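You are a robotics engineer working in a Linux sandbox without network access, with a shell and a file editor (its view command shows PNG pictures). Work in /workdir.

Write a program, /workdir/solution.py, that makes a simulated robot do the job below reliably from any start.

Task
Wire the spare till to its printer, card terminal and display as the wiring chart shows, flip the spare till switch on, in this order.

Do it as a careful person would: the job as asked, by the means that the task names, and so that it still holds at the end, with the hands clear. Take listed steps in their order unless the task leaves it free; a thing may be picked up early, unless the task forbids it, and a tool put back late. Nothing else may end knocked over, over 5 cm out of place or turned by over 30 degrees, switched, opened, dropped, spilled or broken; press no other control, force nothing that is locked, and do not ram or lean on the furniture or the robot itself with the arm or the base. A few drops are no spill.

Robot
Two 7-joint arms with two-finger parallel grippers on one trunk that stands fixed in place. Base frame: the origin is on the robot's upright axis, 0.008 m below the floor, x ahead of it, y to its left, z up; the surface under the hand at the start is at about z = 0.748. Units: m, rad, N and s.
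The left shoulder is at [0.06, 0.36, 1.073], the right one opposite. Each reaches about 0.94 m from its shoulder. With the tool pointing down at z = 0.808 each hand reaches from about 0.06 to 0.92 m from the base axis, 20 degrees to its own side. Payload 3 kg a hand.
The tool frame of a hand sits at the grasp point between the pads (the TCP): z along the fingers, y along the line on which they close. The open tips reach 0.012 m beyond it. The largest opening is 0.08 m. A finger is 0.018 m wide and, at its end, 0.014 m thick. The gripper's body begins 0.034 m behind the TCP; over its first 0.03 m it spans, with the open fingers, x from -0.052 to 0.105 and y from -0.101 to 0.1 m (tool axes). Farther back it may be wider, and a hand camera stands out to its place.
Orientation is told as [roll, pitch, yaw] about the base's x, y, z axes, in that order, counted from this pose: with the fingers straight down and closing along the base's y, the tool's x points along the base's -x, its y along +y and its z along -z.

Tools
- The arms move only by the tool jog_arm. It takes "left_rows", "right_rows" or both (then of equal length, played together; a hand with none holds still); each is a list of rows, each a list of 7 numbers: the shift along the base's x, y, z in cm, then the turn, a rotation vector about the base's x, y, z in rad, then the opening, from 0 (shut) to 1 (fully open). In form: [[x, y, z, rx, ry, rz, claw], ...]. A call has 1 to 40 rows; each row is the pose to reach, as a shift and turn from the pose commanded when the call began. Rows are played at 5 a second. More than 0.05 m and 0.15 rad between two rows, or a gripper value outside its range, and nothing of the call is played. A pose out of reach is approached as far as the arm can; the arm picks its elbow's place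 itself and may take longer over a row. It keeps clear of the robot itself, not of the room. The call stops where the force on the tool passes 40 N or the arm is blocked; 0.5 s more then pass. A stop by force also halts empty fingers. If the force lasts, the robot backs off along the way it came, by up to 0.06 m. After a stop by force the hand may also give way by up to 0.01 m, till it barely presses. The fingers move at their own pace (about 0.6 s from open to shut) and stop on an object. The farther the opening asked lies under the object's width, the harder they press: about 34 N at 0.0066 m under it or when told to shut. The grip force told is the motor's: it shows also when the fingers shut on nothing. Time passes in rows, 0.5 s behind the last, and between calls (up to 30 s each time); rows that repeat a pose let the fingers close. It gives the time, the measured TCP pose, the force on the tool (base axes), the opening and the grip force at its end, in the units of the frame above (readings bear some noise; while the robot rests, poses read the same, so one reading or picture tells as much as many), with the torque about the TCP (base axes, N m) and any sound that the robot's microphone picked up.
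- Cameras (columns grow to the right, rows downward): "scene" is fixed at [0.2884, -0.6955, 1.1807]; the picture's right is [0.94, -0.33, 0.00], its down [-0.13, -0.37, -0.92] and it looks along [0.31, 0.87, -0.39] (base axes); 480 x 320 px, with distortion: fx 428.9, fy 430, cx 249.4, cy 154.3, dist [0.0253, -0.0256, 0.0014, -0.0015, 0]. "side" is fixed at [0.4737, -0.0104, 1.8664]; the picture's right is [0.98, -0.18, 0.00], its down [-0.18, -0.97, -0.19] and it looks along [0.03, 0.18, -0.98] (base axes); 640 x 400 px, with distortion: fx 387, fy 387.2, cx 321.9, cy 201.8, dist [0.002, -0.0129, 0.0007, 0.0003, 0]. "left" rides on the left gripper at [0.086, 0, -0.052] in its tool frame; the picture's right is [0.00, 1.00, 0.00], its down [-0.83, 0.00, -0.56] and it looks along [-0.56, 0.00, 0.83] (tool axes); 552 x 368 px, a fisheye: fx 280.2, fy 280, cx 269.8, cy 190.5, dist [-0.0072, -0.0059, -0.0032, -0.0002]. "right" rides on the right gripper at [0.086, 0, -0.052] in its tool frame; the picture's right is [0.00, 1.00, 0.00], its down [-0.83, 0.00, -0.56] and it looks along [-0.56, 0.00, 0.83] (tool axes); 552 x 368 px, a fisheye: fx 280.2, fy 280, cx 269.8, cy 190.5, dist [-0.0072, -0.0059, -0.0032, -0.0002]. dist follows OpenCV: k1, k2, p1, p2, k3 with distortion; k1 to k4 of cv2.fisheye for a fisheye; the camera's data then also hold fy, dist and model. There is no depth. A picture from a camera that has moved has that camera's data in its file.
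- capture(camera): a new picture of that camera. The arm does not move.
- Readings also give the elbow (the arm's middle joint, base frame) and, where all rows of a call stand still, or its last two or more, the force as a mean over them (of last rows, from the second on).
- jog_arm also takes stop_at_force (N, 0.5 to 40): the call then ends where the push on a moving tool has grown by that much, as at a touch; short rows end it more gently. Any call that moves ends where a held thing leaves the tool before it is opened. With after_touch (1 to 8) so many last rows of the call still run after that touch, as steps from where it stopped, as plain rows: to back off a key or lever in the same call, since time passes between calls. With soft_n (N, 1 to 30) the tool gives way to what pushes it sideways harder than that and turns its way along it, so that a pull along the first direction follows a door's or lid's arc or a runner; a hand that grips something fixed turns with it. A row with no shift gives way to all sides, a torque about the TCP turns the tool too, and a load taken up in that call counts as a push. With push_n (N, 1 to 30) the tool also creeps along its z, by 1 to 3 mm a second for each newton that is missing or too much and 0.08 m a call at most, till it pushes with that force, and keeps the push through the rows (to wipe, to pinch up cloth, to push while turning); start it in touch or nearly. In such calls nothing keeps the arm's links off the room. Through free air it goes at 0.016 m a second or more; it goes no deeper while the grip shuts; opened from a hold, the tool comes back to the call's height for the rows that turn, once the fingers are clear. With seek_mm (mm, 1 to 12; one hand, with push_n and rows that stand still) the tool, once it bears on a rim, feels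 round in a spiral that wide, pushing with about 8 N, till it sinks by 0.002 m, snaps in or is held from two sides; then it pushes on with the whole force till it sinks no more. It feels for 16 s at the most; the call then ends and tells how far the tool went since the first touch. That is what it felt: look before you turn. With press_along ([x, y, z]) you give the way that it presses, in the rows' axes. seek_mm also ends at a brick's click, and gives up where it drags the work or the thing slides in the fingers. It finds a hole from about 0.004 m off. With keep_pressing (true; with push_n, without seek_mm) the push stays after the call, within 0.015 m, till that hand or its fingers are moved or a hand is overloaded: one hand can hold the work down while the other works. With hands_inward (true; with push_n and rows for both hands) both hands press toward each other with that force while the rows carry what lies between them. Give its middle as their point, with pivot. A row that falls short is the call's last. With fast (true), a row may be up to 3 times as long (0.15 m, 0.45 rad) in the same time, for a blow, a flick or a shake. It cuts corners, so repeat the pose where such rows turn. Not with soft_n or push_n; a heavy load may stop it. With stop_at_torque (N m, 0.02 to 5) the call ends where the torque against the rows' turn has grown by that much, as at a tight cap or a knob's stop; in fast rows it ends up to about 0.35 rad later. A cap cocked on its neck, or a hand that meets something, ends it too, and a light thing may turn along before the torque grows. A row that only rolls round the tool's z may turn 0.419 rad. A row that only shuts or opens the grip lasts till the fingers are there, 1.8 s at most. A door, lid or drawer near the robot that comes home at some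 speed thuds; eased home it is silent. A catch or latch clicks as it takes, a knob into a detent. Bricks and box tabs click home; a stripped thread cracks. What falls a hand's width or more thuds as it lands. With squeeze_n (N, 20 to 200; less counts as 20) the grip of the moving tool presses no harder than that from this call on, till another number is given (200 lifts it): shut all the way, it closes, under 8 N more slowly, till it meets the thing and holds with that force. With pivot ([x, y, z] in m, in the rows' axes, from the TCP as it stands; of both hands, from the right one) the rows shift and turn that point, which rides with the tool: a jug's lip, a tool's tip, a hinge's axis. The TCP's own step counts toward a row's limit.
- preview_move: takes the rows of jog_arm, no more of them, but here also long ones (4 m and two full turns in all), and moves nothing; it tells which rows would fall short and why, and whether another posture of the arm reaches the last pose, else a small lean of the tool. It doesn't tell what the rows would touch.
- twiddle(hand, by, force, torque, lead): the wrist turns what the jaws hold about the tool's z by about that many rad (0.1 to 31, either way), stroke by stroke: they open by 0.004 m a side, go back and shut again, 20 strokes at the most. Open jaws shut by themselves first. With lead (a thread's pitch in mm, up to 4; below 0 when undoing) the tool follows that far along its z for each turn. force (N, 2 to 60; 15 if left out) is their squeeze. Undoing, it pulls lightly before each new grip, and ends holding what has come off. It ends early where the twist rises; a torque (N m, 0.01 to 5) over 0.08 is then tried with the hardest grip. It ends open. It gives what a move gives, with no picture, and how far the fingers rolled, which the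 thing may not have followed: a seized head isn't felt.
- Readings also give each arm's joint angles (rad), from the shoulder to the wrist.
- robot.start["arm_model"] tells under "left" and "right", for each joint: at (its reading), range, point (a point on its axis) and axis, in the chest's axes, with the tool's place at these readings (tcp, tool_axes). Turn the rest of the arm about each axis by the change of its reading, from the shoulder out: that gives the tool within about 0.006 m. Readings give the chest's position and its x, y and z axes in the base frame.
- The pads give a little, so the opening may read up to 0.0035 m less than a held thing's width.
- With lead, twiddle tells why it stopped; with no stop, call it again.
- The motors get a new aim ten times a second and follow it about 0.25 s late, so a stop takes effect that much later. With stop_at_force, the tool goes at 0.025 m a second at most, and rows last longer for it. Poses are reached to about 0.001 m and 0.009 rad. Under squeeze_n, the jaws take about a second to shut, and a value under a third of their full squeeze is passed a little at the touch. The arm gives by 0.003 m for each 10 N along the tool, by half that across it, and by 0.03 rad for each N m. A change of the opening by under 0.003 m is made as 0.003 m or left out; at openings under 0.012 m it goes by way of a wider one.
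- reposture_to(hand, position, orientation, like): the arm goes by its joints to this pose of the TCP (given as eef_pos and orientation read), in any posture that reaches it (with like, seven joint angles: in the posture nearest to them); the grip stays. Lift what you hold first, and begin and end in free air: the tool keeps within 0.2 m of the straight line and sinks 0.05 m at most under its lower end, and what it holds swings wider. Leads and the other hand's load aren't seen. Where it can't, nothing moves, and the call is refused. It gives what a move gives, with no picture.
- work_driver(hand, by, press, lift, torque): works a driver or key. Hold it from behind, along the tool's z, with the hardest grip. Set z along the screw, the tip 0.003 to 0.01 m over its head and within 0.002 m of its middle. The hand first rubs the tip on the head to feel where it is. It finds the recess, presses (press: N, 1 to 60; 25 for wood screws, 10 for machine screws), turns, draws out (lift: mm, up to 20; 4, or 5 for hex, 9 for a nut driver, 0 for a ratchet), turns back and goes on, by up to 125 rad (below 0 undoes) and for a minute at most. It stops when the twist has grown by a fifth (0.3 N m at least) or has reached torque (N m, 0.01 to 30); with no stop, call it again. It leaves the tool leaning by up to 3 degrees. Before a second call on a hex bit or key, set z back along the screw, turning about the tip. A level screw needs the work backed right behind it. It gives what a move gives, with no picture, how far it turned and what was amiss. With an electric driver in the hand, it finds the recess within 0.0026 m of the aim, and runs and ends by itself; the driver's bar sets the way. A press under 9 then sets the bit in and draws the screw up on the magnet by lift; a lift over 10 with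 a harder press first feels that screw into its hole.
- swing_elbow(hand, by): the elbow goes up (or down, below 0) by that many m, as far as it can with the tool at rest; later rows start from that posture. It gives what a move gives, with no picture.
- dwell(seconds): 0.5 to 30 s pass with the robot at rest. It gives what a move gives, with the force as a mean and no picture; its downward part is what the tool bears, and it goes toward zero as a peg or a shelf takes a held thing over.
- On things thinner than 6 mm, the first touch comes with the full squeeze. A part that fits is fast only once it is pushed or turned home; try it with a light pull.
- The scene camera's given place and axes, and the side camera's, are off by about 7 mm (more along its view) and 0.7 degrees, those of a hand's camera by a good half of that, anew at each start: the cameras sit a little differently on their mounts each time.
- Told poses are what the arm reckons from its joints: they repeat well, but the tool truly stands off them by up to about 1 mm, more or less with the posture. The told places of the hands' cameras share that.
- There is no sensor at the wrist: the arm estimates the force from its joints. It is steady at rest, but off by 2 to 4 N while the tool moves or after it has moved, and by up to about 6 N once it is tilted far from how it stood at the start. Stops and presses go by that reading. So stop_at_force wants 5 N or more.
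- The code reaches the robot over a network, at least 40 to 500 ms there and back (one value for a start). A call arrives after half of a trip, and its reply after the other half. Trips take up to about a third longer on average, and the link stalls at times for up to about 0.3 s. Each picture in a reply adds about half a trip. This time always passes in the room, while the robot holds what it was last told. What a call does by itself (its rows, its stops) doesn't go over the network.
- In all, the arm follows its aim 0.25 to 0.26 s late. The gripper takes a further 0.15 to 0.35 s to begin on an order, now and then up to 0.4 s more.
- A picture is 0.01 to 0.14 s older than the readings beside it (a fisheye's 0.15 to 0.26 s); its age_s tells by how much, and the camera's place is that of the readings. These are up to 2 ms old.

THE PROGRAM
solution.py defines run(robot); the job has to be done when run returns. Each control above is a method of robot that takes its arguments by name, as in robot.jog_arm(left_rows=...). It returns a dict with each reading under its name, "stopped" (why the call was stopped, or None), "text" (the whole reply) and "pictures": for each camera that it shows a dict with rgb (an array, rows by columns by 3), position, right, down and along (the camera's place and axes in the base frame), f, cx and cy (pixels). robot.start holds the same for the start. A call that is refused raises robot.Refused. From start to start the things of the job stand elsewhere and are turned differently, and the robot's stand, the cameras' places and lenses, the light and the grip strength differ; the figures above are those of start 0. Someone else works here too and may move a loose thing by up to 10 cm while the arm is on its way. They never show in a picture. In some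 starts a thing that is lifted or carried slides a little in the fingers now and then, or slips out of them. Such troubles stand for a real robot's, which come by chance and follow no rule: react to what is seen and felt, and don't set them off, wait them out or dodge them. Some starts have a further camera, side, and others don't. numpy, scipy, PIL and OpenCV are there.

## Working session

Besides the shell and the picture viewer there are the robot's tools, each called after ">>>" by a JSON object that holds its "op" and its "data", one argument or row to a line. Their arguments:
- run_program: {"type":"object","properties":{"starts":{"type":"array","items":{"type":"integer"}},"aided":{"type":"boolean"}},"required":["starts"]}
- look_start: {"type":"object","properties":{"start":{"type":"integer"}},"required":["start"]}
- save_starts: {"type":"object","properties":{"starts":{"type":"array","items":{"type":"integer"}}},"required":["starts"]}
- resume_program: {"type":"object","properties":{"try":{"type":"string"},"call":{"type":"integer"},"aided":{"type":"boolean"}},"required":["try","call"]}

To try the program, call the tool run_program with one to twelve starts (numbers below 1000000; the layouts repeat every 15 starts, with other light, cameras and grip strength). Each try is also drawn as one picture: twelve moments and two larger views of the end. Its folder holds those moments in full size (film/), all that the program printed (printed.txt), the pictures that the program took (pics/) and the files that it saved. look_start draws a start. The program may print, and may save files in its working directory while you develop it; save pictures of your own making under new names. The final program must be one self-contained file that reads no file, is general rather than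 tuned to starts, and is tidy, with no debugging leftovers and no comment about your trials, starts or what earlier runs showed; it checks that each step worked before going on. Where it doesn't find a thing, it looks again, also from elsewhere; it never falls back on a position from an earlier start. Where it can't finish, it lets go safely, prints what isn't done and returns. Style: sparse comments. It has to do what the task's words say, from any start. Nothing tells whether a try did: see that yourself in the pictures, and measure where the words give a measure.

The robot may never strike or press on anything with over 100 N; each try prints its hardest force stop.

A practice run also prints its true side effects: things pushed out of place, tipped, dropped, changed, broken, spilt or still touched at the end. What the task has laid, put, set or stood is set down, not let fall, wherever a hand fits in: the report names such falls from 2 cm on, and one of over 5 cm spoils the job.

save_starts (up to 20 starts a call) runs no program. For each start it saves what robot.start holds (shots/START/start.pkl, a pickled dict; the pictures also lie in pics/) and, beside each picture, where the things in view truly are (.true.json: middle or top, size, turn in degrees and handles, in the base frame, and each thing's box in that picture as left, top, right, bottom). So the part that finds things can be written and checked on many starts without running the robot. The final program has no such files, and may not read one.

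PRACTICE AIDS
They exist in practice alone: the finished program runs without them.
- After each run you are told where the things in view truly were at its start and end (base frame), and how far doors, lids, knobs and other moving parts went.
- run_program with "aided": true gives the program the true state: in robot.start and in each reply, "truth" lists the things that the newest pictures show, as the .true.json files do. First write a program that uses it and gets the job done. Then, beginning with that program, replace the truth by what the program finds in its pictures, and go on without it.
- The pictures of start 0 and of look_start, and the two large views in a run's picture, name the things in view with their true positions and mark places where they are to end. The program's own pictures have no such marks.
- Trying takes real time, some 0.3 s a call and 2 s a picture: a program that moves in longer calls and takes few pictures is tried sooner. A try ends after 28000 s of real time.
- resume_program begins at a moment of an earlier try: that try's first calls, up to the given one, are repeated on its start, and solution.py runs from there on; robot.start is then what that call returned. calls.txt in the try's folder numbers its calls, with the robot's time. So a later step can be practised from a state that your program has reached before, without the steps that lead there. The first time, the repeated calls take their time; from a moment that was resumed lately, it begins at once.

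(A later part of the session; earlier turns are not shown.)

View /workdir/v/a.png

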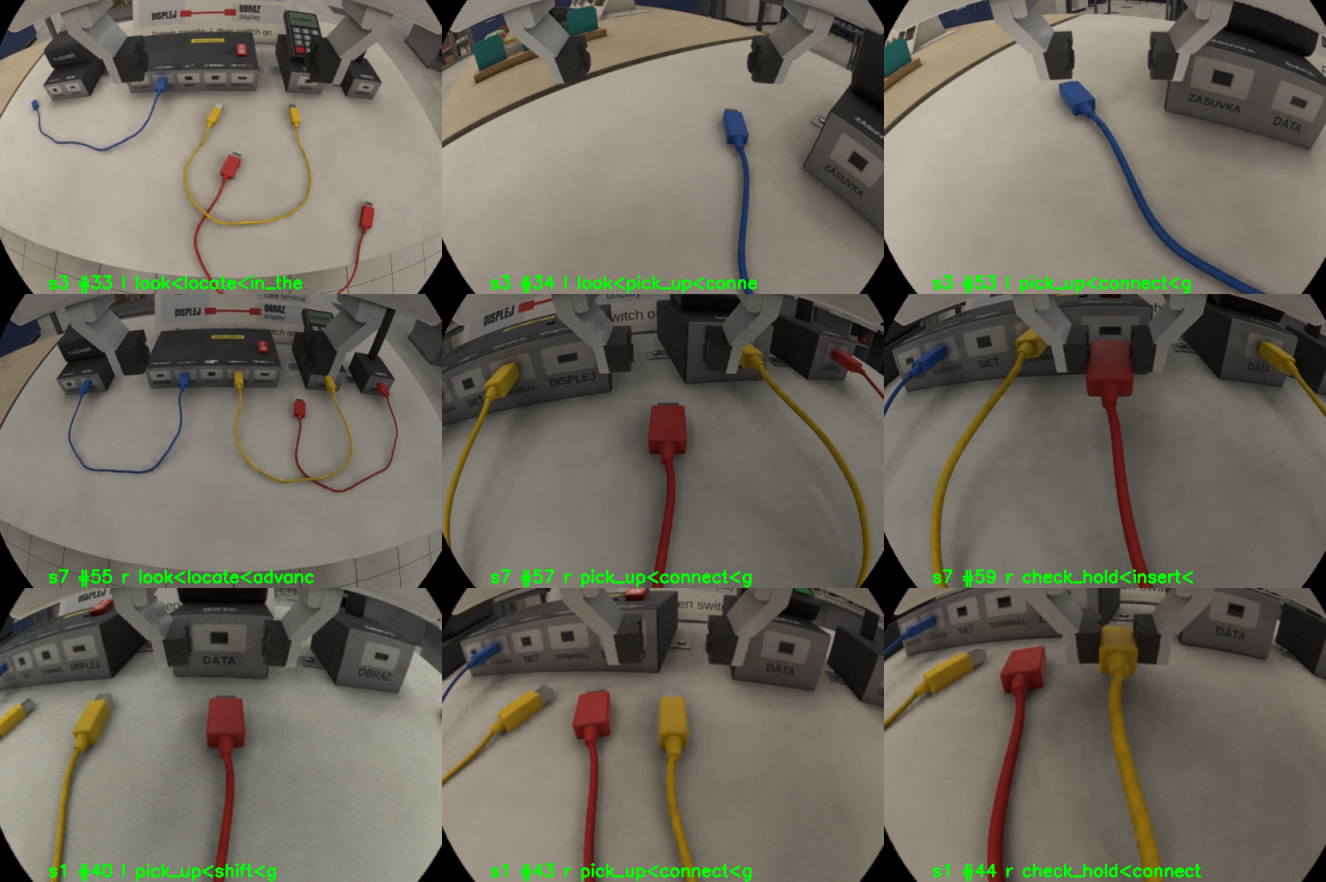

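```bash
cd /workdir; ls; ls runs; cat mk.sh; wc -l src/*; cat src/a_head.py src/b_view.py src/c_plug.py
```

```text
ba0.py
ba1.py
ba2.py
base.py
g1.py
g2.py
mk.sh
mont.py
off.py
pics
runs
sh.py
shots
solution.py
src
start0
t0.py
t1.py
t2.py
t3.py
t4.py
t5.py
t6.py
t7.py
v
vis0.py
002_start0
003_start0
004_start0
004_start1
004_start2
004_start3
004_start4
004_start5
004_start6
004_start7
005_start10
005_start11
005_start12
005_start13
005_start14
005_start8
005_start9
006_start0
007_start0
008_start0
009_start1
009_start12
009_start3
009_start7
#!/bin/bash
cd /workdir
if [ "$1" = final ]; then cat src/[a-y]_*.py > solution.py; else cat src/*_*.py > solution.py; fi
python3 -c "import solution" && wc -l solution.py
  139 src/a_head.py
  190 src/b_view.py
  116 src/c_plug.py
  120 src/d_hand.py
   74 src/e_grip.py
  326 src/f_job.py
   69 src/z_debug.py
 1034 total
"""Wires the spare till to its printer, card terminal and display, then switches it on.

The work is planned in the bench frame: its origin lies on the table under the till's
middle socket, x runs into the sockets, y to the left and z up. Each hand finds that
frame with its own camera. Poses are 4 x 4 matrices; a hand that points straight down
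and a plug that is ready to go in both have the axes of the bench.
"""

from collections import namedtuple
from itertools import combinations, product

import cv2
import numpy as np
from scipy import ndimage
from scipy.optimize import least_squares
from scipy.spatial import cKDTree
from scipy.spatial.transform import Rotation

Lead = namedtuple("Lead", "device colour width height tip sockets")

# The wiring chart; a socket is named by its place along the row of devices.
LEADS = (
    Lead("printer", "blue", 0.017, 0.011, 0.009, (0.27, 0.05)),
    Lead("card terminal", "yellow", 0.015, 0.013, 0.013, (-0.05, -0.23)),
    Lead("display", "red", 0.021, 0.012, 0.009, (-0.10, -0.37)),
)
SOCKET_HEIGHT = 0.036
SOCKETS = np.array([(0, y, SOCKET_HEIGHT) for y in (0.33, 0.27, 0.1, 0.05, 0, -0.05, -0.1, -0.23, -0.37)])
DEVICES = np.array([
    [(0, 0.235, 0), (0.17, 0.365, 0.056)],
    [(0.05, 0.235, 0.056), (0.17, 0.365, 0.125)],
    [(0, -0.13, 0), (0.15, 0.13, 0.056)],
    [(0.04, -0.112, 0.056), (0.072, -0.088, 0.069)],
    [(0, -0.27, 0), (0.13, -0.19, 0.056)],
    [(0.025, -0.27, 0.056), (0.15, -0.19, 0.145)],
    [(0, -0.41, 0), (0.08, -0.33, 0.056)],
    [(0.035, -0.385, 0.056), (0.065, -0.355, 0.22)],
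    [(0.03, -0.44, 0.22), (0.07, -0.30, 0.285)],
])
ROCKER = np.array([0.055, -0.10, 0.067])
LAMP = np.array([0.055, -0.075, 0.058])
PLUG_LENGTH = 0.034

FULL_OPENING = 0.08
PAD_OUTLINE = np.array([(-7.89, 41.5, -10.21), (-7.89, 49.97, -10.21), (-9.85, 48.87, 5.33),
                        (7.81, 48.02, 6.23), (8.67, 40.13, 5.59), (8.67, 40.13, -1.0)]) / 1000
TILT = 0.25
GRIP_HEIGHT = 0.015
GRIP_BEHIND = 0.004
HOVER_HEIGHT = 0.085


class Setback(Exception):
    """A step did not work out."""


# Geometry

def frame(position=(0, 0, 0), yaw=0.0, tilt=0.0, roll=0.0):
    pose = np.eye(4)
    pose[:3, :3] = Rotation.from_euler("xyz", [roll, -tilt, yaw]).as_matrix()
    pose[:3, 3] = position
    return pose


def nudge(step):
    pose = frame(step[:3])
    pose[:3, :3] = Rotation.from_rotvec(step[3:]).as_matrix()
    return pose


def shifted(pose, x=0.0, y=0.0, z=0.0):
    return frame((x, y, z)) @ pose


def at_height(pose, z):
    return shifted(pose, z=z - pose[2, 3])


def inverse(pose):
    return np.linalg.inv(pose)


def apply(pose, points):
    return np.asarray(points) @ pose[:3, :3].T + pose[:3, 3]


def heading(pose):
    return np.arctan2(pose[1, 0], pose[0, 0])


def difference(start, end):
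    turn = Rotation.from_matrix(end[:3, :3] @ start[:3, :3].T).as_rotvec()
    return end[:3, 3] - start[:3, 3], turn


def between(start, end, share):
    shift, turn = difference(start, end)
    return nudge(np.r_[start[:3, 3] + share * shift, share * turn]) @ shifted(start, *-start[:3, 3])


def norm(vectors):
    return np.linalg.norm(vectors, axis=-1)


def grid(*axes):
    return np.stack(np.meshgrid(*axes, indexing="ij"), -1)


def crosses(origin, points, boxes):
    """Tells which of the lines from origin to the points run through one of the boxes."""
    hit = np.zeros(points.shape[:-1], bool)
    for low, high in boxes:
        a, b = (low - origin) / (points - origin + 1e-9), (high - origin) / (points - origin + 1e-9)
        enter, leave = np.minimum(a, b).max(-1), np.maximum(a, b).min(-1)
        hit |= (enter < leave) & (enter < 1) & (leave > 0)
    return hit


def plug_size(lead):
    return np.array([PLUG_LENGTH, lead.width, lead.height])


def plug_body(lead, radius=0.002):
    ways = np.array([way for way in product((0, 0.5, 1), repeat=3) if max(way) == 1])
    corner = plug_size(lead) / 2 - radius + radius * ways / norm(ways)[:, None]
    return np.vstack([corner * signs for signs in product((-1, 1), repeat=3)])


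def plug_tail(near, far, length):
    """A cone behind the plug's body, with these radii at its ends."""
    return np.array([(-PLUG_LENGTH / 2 - back, radius * np.cos(a), radius * np.sin(a))
                     for back, radius in ((0, near), (length, far)) for a in np.arange(8) * np.pi / 4])


def seat(socket):
    return frame((-PLUG_LENGTH / 2, socket, SOCKET_HEIGHT))


# Pictures

class View:
    """A picture of a hand's fisheye camera, with the poses at which it was taken."""

    def __init__(self, picture, hand):
        self.focal = np.array([picture["f"], picture["fy"]])
        self.centre = np.array([picture["cx"], picture["cy"]])
        self.distortion = np.r_[np.asarray(picture["dist"])[::-1], 1]
        self.told = frame(picture["position"])
        axes = np.array([picture["right"], picture["down"], picture["along"]]).T
        self.told[:3, :3] = Rotation.from_matrix(axes).as_matrix()
        self.mount = inverse(hand.told) @ self.told
        self.camera = inverse(hand.bench) @ self.told @ nudge(hand.camera_error)
        self.hand = self.camera @ inverse(hand.mount @ nudge(hand.camera_error))
        self.opening = hand.width

        rgb = np.asarray(picture["rgb"], np.float32)
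        lit = rgb[rgb.min(2) > 30]
        self.rgb = rgb / np.median(lit / lit.mean(1, keepdims=True), axis=0)
        self.grey = self.rgb.mean(2)
        r, g, b = cv2.split(cv2.GaussianBlur(self.rgb, (0, 0), 0.7))
        self.tint = {"blue": b - r, "yellow": g - b, "red": r - g}
        purity = {
            "blue": (b - r - 4) / (b + 1) * (b - g > 0.3 * (b - r)),
            "yellow": (g - b - 4) / (g + 1) * (g - b > r - g) * (r > 0.95 * g),
            "red": (r - g - 4) / (r + 1) * (abs(g - b) < 0.4 * (r - g)),
        }
        self.mask = {colour: image > 0.4 for colour, image in purity.items()}
        self.traces = {colour: image > 0.22 for colour, image in purity.items()}

    def lens(self, points):
        radius = norm(points[..., :2]) + 1e-12
        angle = np.arctan2(radius, points[..., 2])
        bent = angle * np.polyval(self.distortion, np.minimum(angle ** 2, 2))
        return points[..., :2] * (bent / radius)[..., None] * self.focal + self.centre

    def project(self, points):
        return self.lens(apply(inverse(self.camera), points))

    def rays(self, pixels):
        flat = (pixels - self.centre) / self.focal
        angle = bent = norm(flat)[..., None] + 1e-12
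        for _ in range(5):
            angle = bent / np.polyval(self.distortion, angle ** 2)
        return np.concatenate([flat * np.sin(angle) / bent, np.cos(angle)], -1) @ self.camera[:3, :3].T

    def on_plane(self, pixels, level, axis=2):
        rays = self.rays(pixels)
        return self.camera[:3, 3] + rays * abs((level - self.camera[axis, 3]) / rays[..., axis, None])

    def sample(self, image, points):
        return pick(image, self.project(points))

    def foreign(self, lead):
        return np.any([mask for colour, mask in self.traces.items() if colour != lead.colour], axis=0)

    def hidden(self, points, boxes=()):
        """Tells which points lie outside the picture, behind the hand or behind the boxes."""
        pixels = self.project(points)
        outside = ((pixels < 2) | (pixels > np.array(self.grey.shape[::-1]) - 3)).any(-1)
        outside |= norm((pixels - self.centre) / self.focal) > 1.0
        half = self.opening / 2
        finger = np.array([[(-0.01, half, -0.012), (0.01, half + 0.015, 0.008)],
                           [(-0.012, half + 0.004, 0.008), (0.012, half + 0.04, 0.034)],
                           [(-0.04, 0, 0.034), (0.03, 0.1, 0.06)]])
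        to_hand = inverse(self.hand)
        eye = self.camera[:3, 3]
        behind_hand = crosses(apply(to_hand, eye), apply(to_hand, points), [*finger, *(finger * (1, -1, 1))])
        return outside | behind_hand | crosses(eye, points, boxes)


def pick(image, pixels):
    return ndimage.map_coordinates(np.asarray(image, np.float32), [pixels[..., 1], pixels[..., 0]], order=1)


def grown(mask, radius):
    disc = cv2.getStructuringElement(cv2.MORPH_ELLIPSE, (2 * radius + 1,) * 2)
    return cv2.dilate(mask.astype(np.uint8), disc) > 0


def find_edges(image, pixels, normals, reach):
    """Moves each pixel along its normal to where the image rises most steeply."""
    steps = np.arange(-reach - 2, reach + 2.1, 0.25)
    profiles = pick(image, pixels[:, None] + normals[:, None] * steps[:, None])
    slopes = ndimage.gaussian_filter1d(profiles, 3, axis=1, order=1)
    best = slopes[:, 8:-8].argmax(1) + 8
    before, peak, after = (slopes[np.arange(len(best)), best + k] for k in (-1, 0, 1))
    fine = np.clip(0.5 * (before - after) / (before - 2 * peak + after - 1e-9), -1, 1)
    return pixels + normals * (steps[best] + 0.25 * fine)[:, None]


def find_holes(view):
    """Middles of the dark, boxy blobs that have an even, lighter rim."""
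    grey = cv2.GaussianBlur(view.grey, (0, 0), 0.7)
    surround = cv2.morphologyEx(grey, cv2.MORPH_CLOSE, np.ones((31, 31), np.uint8))
    _, labels, stats, _ = cv2.connectedComponentsWithStats((grey < 0.62 * surround).astype(np.uint8))
    holes = []
    for label, (x, y, w, h, area) in enumerate(stats):
        if not 15 <= area <= 1500 or min(x, y, grey.shape[1] - x - w, grey.shape[0] - y - h) < 6:
            continue
        window = np.s_[y - 6:y + h + 6, x - 6:x + w + 6]
        blob, patch = labels[window] == label, grey[window]
        away = ndimage.distance_transform_edt(~blob)
        rim = patch[(away > 2) & (away <= 4)]
        sides = np.add(cv2.minAreaRect(np.argwhere(blob).astype(np.float32))[1], 1)
        boxy = area > 0.7 * sides.prod()
        dark = patch[blob].min() < 0.5 * rim.mean() and np.ptp(view.rgb[window][blob].mean(0)) < 25
        if boxy and dark and rim.std() < 0.08 * rim.mean():
            depth = np.clip((rim.mean() - patch) / (rim.mean() - np.median(patch[blob])), 0, 1)
            row, column = ndimage.center_of_mass(depth * (away <= 2))
            holes.append((x - 6 + column, y - 6 + row))
    return np.reshape(holes, (-1, 2))


# Calibration

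def measure_pads(view, mount):
    """Finds the open pads' outline. Gives the camera's error, and its misfit as a function."""
    shares = np.linspace(0.25, 0.75, 5)[:, None]
    points = np.vstack([a + (b - a) * shares for a, b in zip(PAD_OUTLINE, PAD_OUTLINE[1:])])
    ahead = points + 0.01 * np.repeat(np.diff(PAD_OUTLINE, axis=0), len(shares), axis=0)
    side = np.repeat([1, -1], len(points))[:, None]
    points, ahead = (apply(inverse(mount), np.vstack([p, p * (1, -1, 1)])) for p in (points, ahead))
    normals = (view.lens(ahead) - view.lens(points))[:, ::-1] * (1, -1) * side
    normals /= norm(normals)[:, None]

    light = np.minimum(view.rgb.max(2), 0.6 * np.median(view.grey))
    shifts = grid(np.arange(-14, 15), np.arange(-14, 15), np.arange(-18, 19, 2)).reshape(-1, 1, 3) / 1000
    pixels = view.lens(points - shifts)
    contrast = (pick(light, pixels + 3 * normals) - pick(light, pixels - 3 * normals)).mean(1)
    if contrast.max() < 0.15 * np.median(view.grey):
        raise Setback("the finger pads are not plain in the picture")
    error = np.r_[shifts[contrast.argmax(), 0], 0, 0, 0]

    def outline(error):
        return view.lens(apply(inverse(nudge(error)), points))

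    def misfit(error):
        return np.r_[((outline(error) - edges) * normals).sum(1), error / 0.02]

    for reach in (4, 2, 2):
        edges = find_edges(cv2.GaussianBlur(view.grey, (0, 0), 0.5), outline(error), normals, reach)
        error = least_squares(misfit, error, loss="soft_l1", f_scale=0.3, x_scale=0.01).x
    return error, misfit


def guess_bench(view):
    """Matches the holes in one view to the row of sockets; gives the count and the bench."""
    holes = find_holes(view)
    holes = holes[view.rays(holes)[:, 2] < -0.1]
    holes = holes[np.argsort(-view.on_plane(holes, 0)[:, 1])]
    eye = view.camera[:3, 3]
    best = (0, None)
    for a, b in combinations(view.on_plane(holes, eye[2] - 1) - eye, 2):
        yaw = np.arctan2(b[0] - a[0], a[1] - b[1])
        for first, second in combinations(SOCKETS, 2):
            place = eye + a * norm(first - second) / norm(a - b)
            if abs(yaw) < 0.7 and 0.7 < place[2] < 0.85:
                bench = frame(place, yaw) @ frame(-first)
                misses = norm(view.project(apply(bench, SOCKETS))[:, None] - holes).min(1)
                count = np.clip(1 - (misses / 5) ** 2, 0, 1).sum()
                if count > best[0]:
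                    best = (count, bench)
    return best


def calibrate(views, bench, error, pad_misfit):
    """Fits the bench and the camera's error to the pads and to the sockets in all views."""
    def sockets_in(view, state):
        camera = view.told @ nudge(state[:6])
        return view.lens(apply(inverse(camera) @ frame(state[6:9], state[9]), SOCKETS))

    def misfit(state):
        misses = [(sockets_in(view, state)[which] - holes).ravel() for view, which, holes in matches]
        return np.concatenate([pad_misfit(state[:6]), *misses])

    state = np.r_[error, bench[:3, 3], heading(bench)]
    sightings = [(view, find_holes(view)) for view in views]
    for gate in (20, 5, 2):
        matches = []
        for view, holes in sightings:
            misses, nearest = cKDTree(holes).query(sockets_in(view, state))
            matches.append((view, misses < gate, holes[nearest[misses < gate]]))
        state = least_squares(misfit, state, loss="soft_l1", f_scale=0.3, x_scale=0.01).x
    if np.count_nonzero(sum(which.astype(int) for _, which, _ in matches) >= 2) < 5:
        raise Setback("the views of the sockets do not agree")
    return frame(state[6:9], state[9]), state[:6]


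# Plugs

def silhouette(points, size):
    image = np.zeros((size, size), np.uint8)
    corners = cv2.convexHull(np.round(points[:, ::-1] * 8).astype(np.int32))
    return cv2.fillConvexPoly(image, corners, 1, shift=3)


def match_plug(view, lead, place, boxes):
    """Tries every heading of a plug that lies near place; gives the best score and pose."""
    cell, half, slack = 0.0007, 56, 24
    steps = np.arange(-half - slack, half + slack + 1) * cell
    points = place + grid(steps, steps, [0])[:, :, 0]
    evidence = 2 * view.sample(view.mask[lead.colour], points) - 1
    evidence[view.sample(view.foreign(lead), points) > 0.3] = 0
    evidence[view.hidden(points, boxes)] = 0
    eye = view.camera[:3, 3] - place

    def shadow(shape, yaw):
        shape = apply(frame(yaw=yaw), shape)
        flat = eye + (shape - eye) * eye[2] / (eye[2] - shape[:, 2:])
        return silhouette(flat[:, :2] / cell + half, 2 * half + 1)

    shapes = plug_body(lead), plug_tail(0.004, 0.002, 0.014)
    best = (-1, None)
    for yaw in np.radians(np.arange(-180, 180, 4)):
        body, tail = (shadow(shape, yaw) for shape in shapes)
        rim = grown(body, 6) > (body | tail)
        weights = sum(share * part / max(part.sum(), 40)
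                      for share, part in ((0.5, body), (0.1, tail > body), (-0.4, rim)))
        _, score, _, (j, i) = cv2.minMaxLoc(cv2.matchTemplate(evidence, weights.astype(np.float32), cv2.TM_CCORR))
        if score > best[0]:
            best = (score, frame(points[i + half, j + half], yaw))
    return best


def find_plugs(view, lead, wired, near=None):
    """The poses of this lead's plugs that lie on the table, the plainest first."""
    seated = [[(-0.03, y - 0.013, 0.027), (0, y + 0.013, 0.045)] for y in wired]
    boxes = np.maximum([*DEVICES, *seated], (-1, -1, lead.height))
    own = view.mask[lead.colour]
    closed = cv2.morphologyEx(own.astype(np.uint8), cv2.MORPH_CLOSE, np.ones((21, 21), np.uint8))
    bridged = own | (grown(view.foreign(lead), 2) & grown(closed, 3))
    places = view.on_plane(np.argwhere(bridged)[:, ::-1], lead.height / 2)
    girth = ndimage.distance_transform_edt(bridged)[bridged] * norm(places - view.camera[:3, 3]) / view.focal[0]
    likely = (girth > 0.0042) & (places[:, 0] > -0.45) & (places[:, 0] < 0.13) & (abs(places[:, 1]) < 0.65)
    if near is not None:
        likely &= norm(places - near[:3, 3]) < 0.035
    places = places[likely][np.argsort(-girth[likely])]
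    places = places[~view.hidden(places, boxes)]
    matches = []
    while len(places) and len(matches) < 12:
        score, pose = match_plug(view, lead, places[0], boxes)
        matches.append((score, pose))
        places = places[(norm(places - places[0]) > 0.015) & (norm(places - pose[:3, 3]) > 0.035 * score)]
    return distinct(pose for score, pose in sorted(matches, key=lambda match: -match[0]) if score > 0.5)


def distinct(plugs):
    kept = []
    for plug in plugs:
        if all(norm(difference(plug, other)[0]) > 0.025 for other in kept):
            kept.append(plug)
    return kept


def lies_on(view, upper, lower):
    """Where two leads cross, the lower one is seen cut into more pieces."""
    def pieces(lead, other):
        labels, _ = ndimage.label(view.traces[lead.colour], np.ones((3, 3)))
        touching = np.unique(labels[grown(view.traces[other.colour], 6) & on_table])
        return sum(np.count_nonzero(labels == label) > 40 for label in touching if label)

    rows, columns = view.grey.shape
    on_table = view.on_plane(grid(np.arange(rows), np.arange(columns))[..., ::-1], 0)[..., 0] < 0
    return pieces(lower, upper) > pieces(upper, lower)


def fit_plug(view, lead, guess, slack, held):
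    """Fits the body's outline to its colour's edges; gives the pose and the share that fits.

    slack is the doubt about the guess: three shifts and three turns in the plug's own axes.
    """
    body = plug_body(lead)
    own = view.mask[lead.colour]
    foreign = grown(view.foreign(lead), 3)

    def misses(step):
        return ((view.project(apply(guess @ nudge(step), points)) - edges) * normals).sum(1)[plain]

    step = np.zeros(6)
    for reach in (16, 8, 4, 2, 2):
        pose = guess @ nudge(step)
        hull = cv2.convexHull(view.project(apply(pose, body)).astype(np.float32), returnPoints=False)[:, 0]
        loop = body[np.r_[hull, hull[0]]]
        sides = np.diff(view.project(apply(pose, loop)), axis=0)
        along = np.r_[0, np.cumsum(norm(sides))]
        marks = np.arange(1, along[-1], 2)
        points = np.stack([np.interp(marks, along, axis) for axis in loop.T], 1)
        normals = (sides[:, ::-1] * (1, -1) / norm(sides)[:, None])[np.searchsorted(along, marks) - 1]
        pixels = view.project(apply(pose, points))

        tail = cv2.convexHull(view.project(apply(pose, plug_tail(0.005, 0.005, 0.014))).astype(np.float32))
        free = np.array([cv2.pointPolygonTest(tail, tuple(pixel), False) < 0 for pixel in pixels])
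        if held:
            free &= (abs(normals[:, 0]) < 0.3) | (apply(inverse(view.hand) @ pose, points)[:, 0] < -0.002)
        edges = find_edges(-view.tint[lead.colour], pixels, normals, reach)
        inside, outside = (pick(view.tint[lead.colour], edges + way * 4 * normals) for way in (-1, 1))
        plain = free & (pick(own, edges - 4 * normals) > 0.5) & (outside < 0.4 * inside) & (pick(foreign, edges) == 0)
        if plain.sum() < 8:
            return guess, 0.0
        step = least_squares(lambda step: np.r_[misses(step) / reach, 0.5 * step / slack], step,
                             loss="soft_l1", f_scale=0.25, x_scale=slack).x
    return guess @ nudge(step), np.count_nonzero(abs(misses(step)) < 1.2) / free.sum()
```

```bash
cd /workdir; cat src/d_hand.py src/e_grip.py
```

```text
# Hands

def hand_clears(pose, opening, margin=0.003):
    """Tells whether a hand at this pose keeps off the devices."""
    half = opening / 2
    sections = [(-0.012, -0.009, 0.009, half + 0.012), (0.01, -0.009, 0.009, half + 0.02),
                (0.025, -0.012, 0.012, half + 0.035), (0.034, -0.105, 0.019, 0.1),
                (0.064, -0.105, 0.04, 0.1), (0.1, -0.105, 0.05, 0.1),
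                (0.15, -0.06, 0.06, 0.06), (0.2, -0.06, 0.06, 0.06), (0.25, -0.06, 0.06, 0.06)]
    points = apply(pose, [grid(np.linspace(back, front, 6), np.linspace(-side, side, 9), [z])
                          for z, back, front, side in sections]).reshape(-1, 1, 3)
    return not ((points > DEVICES[:, 0] - margin) & (points < DEVICES[:, 1] + margin)).all(2).any()


def way_clears(start, end):
    shares = np.linspace(0, 1, 5 + int(norm(difference(start, end)[0]) / 0.02))[1:-1]
    return all(hand_clears(between(start, end, share), FULL_OPENING, margin=0.008) for share in shares)


class Hand:
    def __init__(self, robot, side, sounds):
        self.robot, self.side, self.sounds = robot, side, sounds
        self.outward = 1 if side == "left" else -1
        self.bench, self.mount, self.camera_error = np.eye(4), np.eye(4), np.zeros(6)
        self.opening = FULL_OPENING
        self.read(robot.start)
        self.aim = self.told

    def read(self, reply):
        roll, pitch, yaw = reply[f"{self.side}_orientation"]
        self.told = frame(reply[f"{self.side}_eef_pos"], yaw, -pitch, roll)
        self.width = reply[f"{self.side}_gripper_width"]
        self.listen(reply)

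    def listen(self, reply):
        for line in reply["text"].splitlines():
            if line.startswith("heard"):
                self.sounds.update(word for word in ("snap", "pop", "click") if word in line)

    @property
    def pose(self):
        return inverse(self.bench) @ self.told

    @property
    def holding(self):
        return self.opening == 0 and self.width > 0.0015

    def stretch(self, pose):
        """How much of the arm's reach a pose takes."""
        told = self.bench @ pose
        x, y, _ = apply(told, (0, 0, 0.2)) - (0.06, 0.36 * self.outward, 0)
        twist = self.outward * (heading(told) - np.arctan2(y, x))
        return np.hypot(x, y) / 0.79 + (twist > 1.85) + (abs(heading(pose)) > 2.6)

    def move(self, target=None, opening=None, pace=0.04, rest=0, **options):
        """Goes straight to the target, by pace per row; tells whether nothing stopped it."""
        if opening is not None:
            self.opening = min(opening, FULL_OPENING)
        aim = self.aim if target is None else self.bench @ target
        shift, turn = difference(self.aim, aim)
        count = int(np.clip(np.ceil(max(norm(shift) / pace, norm(turn) / 0.12)), 1, 40 - rest))
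        rows = [np.r_[100 * shift * share, turn * share, self.opening / FULL_OPENING].tolist()
                for share in np.minimum(np.arange(1, count + rest + 1) / count, 1)]
        reply = self.robot.jog_arm(**{f"{self.side}_rows": rows}, **options)
        self.read(reply)
        arrived = not reply["stopped"] and norm(difference(aim, self.told)[0]) < 0.003
        self.aim = between(aim, self.told, 0.3) if arrived else self.told
        return not reply["stopped"]

    def feel(self, target, force=8):
        return self.move(target, pace=0.005, stop_at_force=force)

    def settle(self, target):
        for _ in range(3):
            shift, turn = difference(self.pose, target)
            if norm(shift * (0.3, 1, 1)) < 0.0006 and norm(turn) < 0.015:
                return
            self.move(target, pace=0.005, rest=1, stop_at_force=10)

    def travel(self, target, opening=FULL_OPENING, rest=2):
        """Takes the empty hand to the target through the air, round the devices."""
        stops = [target]
        if not way_clears(self.pose, target):
            stops[:0] = [shifted(pose, x=min(0, -0.13 - pose[0, 3])) for pose in (self.pose, target)]
        for stop in stops:
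            if not self.move(stop, opening, rest=rest if stop is target else 0):
                raise Setback(f"the {self.side} hand was stopped on its way")

    def park(self):
        self.travel(inverse(self.bench) @ frame((0.42, 0.46 * self.outward, 1.1)))

    def capture(self):
        reply = self.robot.capture(camera=self.side)
        self.listen(reply)
        return View(reply["pictures"][self.side], self)

    def look(self, pose):
        self.travel(pose)
        return self.capture()

    def survey(self, aside):
        """Finds the bench, and how the camera truly sits on the hand."""
        self.bench = np.eye(4)
        view = self.look(frame((0.54, (0.3 + aside) * self.outward, 0.91), tilt=-0.4))
        self.mount = view.mount
        self.camera_error, pad_misfit = measure_pads(view, self.mount)
        for x, y in ((0.6, 0.12), (0.6, 0), (0.6, 0.28), (0.54, -0.12), (0.64, 0.05)):
            count, bench = guess_bench(self.look(frame((x, (y + aside) * self.outward, 0.9), tilt=0.4)))
            if count > 5.2:
                break
        else:
            raise Setback("the row of sockets was not found")
        self.bench = bench
        middle = 0.04 * self.outward + aside / 4
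        outer = [y for y in (0.29, -0.23, -0.35) if y * self.outward > 0]
        poses = [frame((-0.095, middle + 0.03, 0.085), -0.5, 0.3), frame((-0.095, middle - 0.05, 0.085), 0.5, 0.3),
                 frame((-0.055, middle, 0.085)), *(frame((-0.055, y, 0.08), tilt=0.45) for y in [middle, *outer])]
        self.bench, self.camera_error = calibrate([self.look(pose) for pose in poses], bench, self.camera_error, pad_misfit)


# Grips

def grip_on(plug, behind=GRIP_BEHIND, askew=0.0):
    x, y, _ = apply(plug, (-behind, 0, 0))
    return frame((x, y, GRIP_HEIGHT), heading(plug) + askew, TILT)


def usual_hold(lead):
    """The pose of a well gripped plug in the hand."""
    plug = frame((0, 0, lead.height / 2))
    return inverse(grip_on(plug)) @ plug


def hover_over(hand, plug):
    """A pose from which the hand's camera has the plug close before it."""
    x, y, _ = apply(plug, (-0.01, 0, 0))
    for rise, share, back in product((0, 0.04, 0.09), (1, 0.5, 0), (0, 0.03, 0.07)):
        pose = frame((x - back, y, HOVER_HEIGHT + rise), share * heading(plug), TILT)
        if hand.stretch(pose) < 1 and hand_clears(pose, FULL_OPENING, margin=0.012):
            return pose
    raise Setback("there is no room over the plug")


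def cables_near(plug, lead, views):
    """The points round the plug that have another lead's colour in all views that show them."""
    local = grid(np.arange(-76, 30, 2), np.arange(-44, 45, 2), np.arange(-4, 40, 2)).reshape(-1, 3) / 1000
    points = apply(plug, local)
    box = [(-plug_size(lead) / 2, plug_size(lead) / 2)]
    votes, vetoes = np.zeros((2, len(points)), int)
    for view in views:
        shown = ~view.hidden(points) & ~crosses(apply(inverse(plug), view.camera[:3, 3]), local, box)
        coloured = view.sample(view.foreign(lead), points) > 0.5
        votes += shown & coloured
        vetoes += shown & ~coloured
    return points[(votes >= min(2, len(views))) & (vetoes == 0)]


def plan_grip(hand, lead, plug, cables, caution):
    """Picks the grip that best avoids devices and other leads; gives cost, pose and opening.

    Grips far behind the plug's middle only serve to draw it out into the open.
    """
    places = {GRIP_BEHIND: 0, 0.008: 0.06, 0: 0.06, 0.011: 0.2, 0.018: 0.7, 0.027: 0.75, 0.04: 0.8, 0.055: 0.9}
    choices = []
    for (behind, cost), askew, play in product(places.items(), (0, 0.25, -0.25, 0.5, -0.5), (0.007, 0.0035)):
        pose = grip_on(plug, behind, askew)
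        half = (lead.width if behind < 0.03 else 0.01) / 2 / np.cos(askew) + 0.01 * abs(np.tan(askew)) + play
        if hand.stretch(pose) > 1 or not all(hand_clears(shifted(pose, z=z), 2 * half) for z in (0, 0.03, 0.06)):
            continue
        x, y, z = abs(apply(inverse(frame(at_height(pose, 0)[:3, 3], heading(pose))), cables)).T
        overlap = np.clip(np.minimum(0.013 - x, half + 0.014 - y) / 0.005, 0, 1.6) * np.where(z < 0.018, 1, 0.6)
        choices.append((cost + abs(askew) ** 2 + 25 * (0.007 - play) + caution * overlap.max(initial=0), pose, 2 * half))
    if not choices:
        raise Setback("the plug lies where the hand can't grip it")
    return min(choices, key=lambda choice: choice[0])


def free_spot(hand, lead, goal, view):
    """A place before the devices, near goal, where a plug can lie clear of the other leads."""
    room = grid(np.arange(-24, 31, 3), np.arange(-42, 43, 2), (3, 12)) / 1000
    weights = np.clip((0.044 - abs(room[..., 1])) / 0.02, 0, 1)
    foreign = view.foreign(lead).astype(np.float32)
    fences = np.array([socket for other in LEADS[:LEADS.index(lead)] for socket in other.sockets])

    def cost(spot):
        crowding = 5 * (view.sample(foreign, spot + room) * weights).mean()
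        crowding += 3 * (0.065 - abs(fences - spot[1])).max(initial=0)
        too_far = 20 * max(0, hand.stretch(grip_on(frame(spot))) - 0.98)
        return abs(spot[1] - goal) + 0.7 * abs(spot[0]) + crowding + too_far

    spots = grid(np.arange(-0.19, -0.06, 0.015), goal + np.arange(-0.3, 0.301, 0.01), [0]).reshape(-1, 3)
    return frame(min(spots, key=cost))
```

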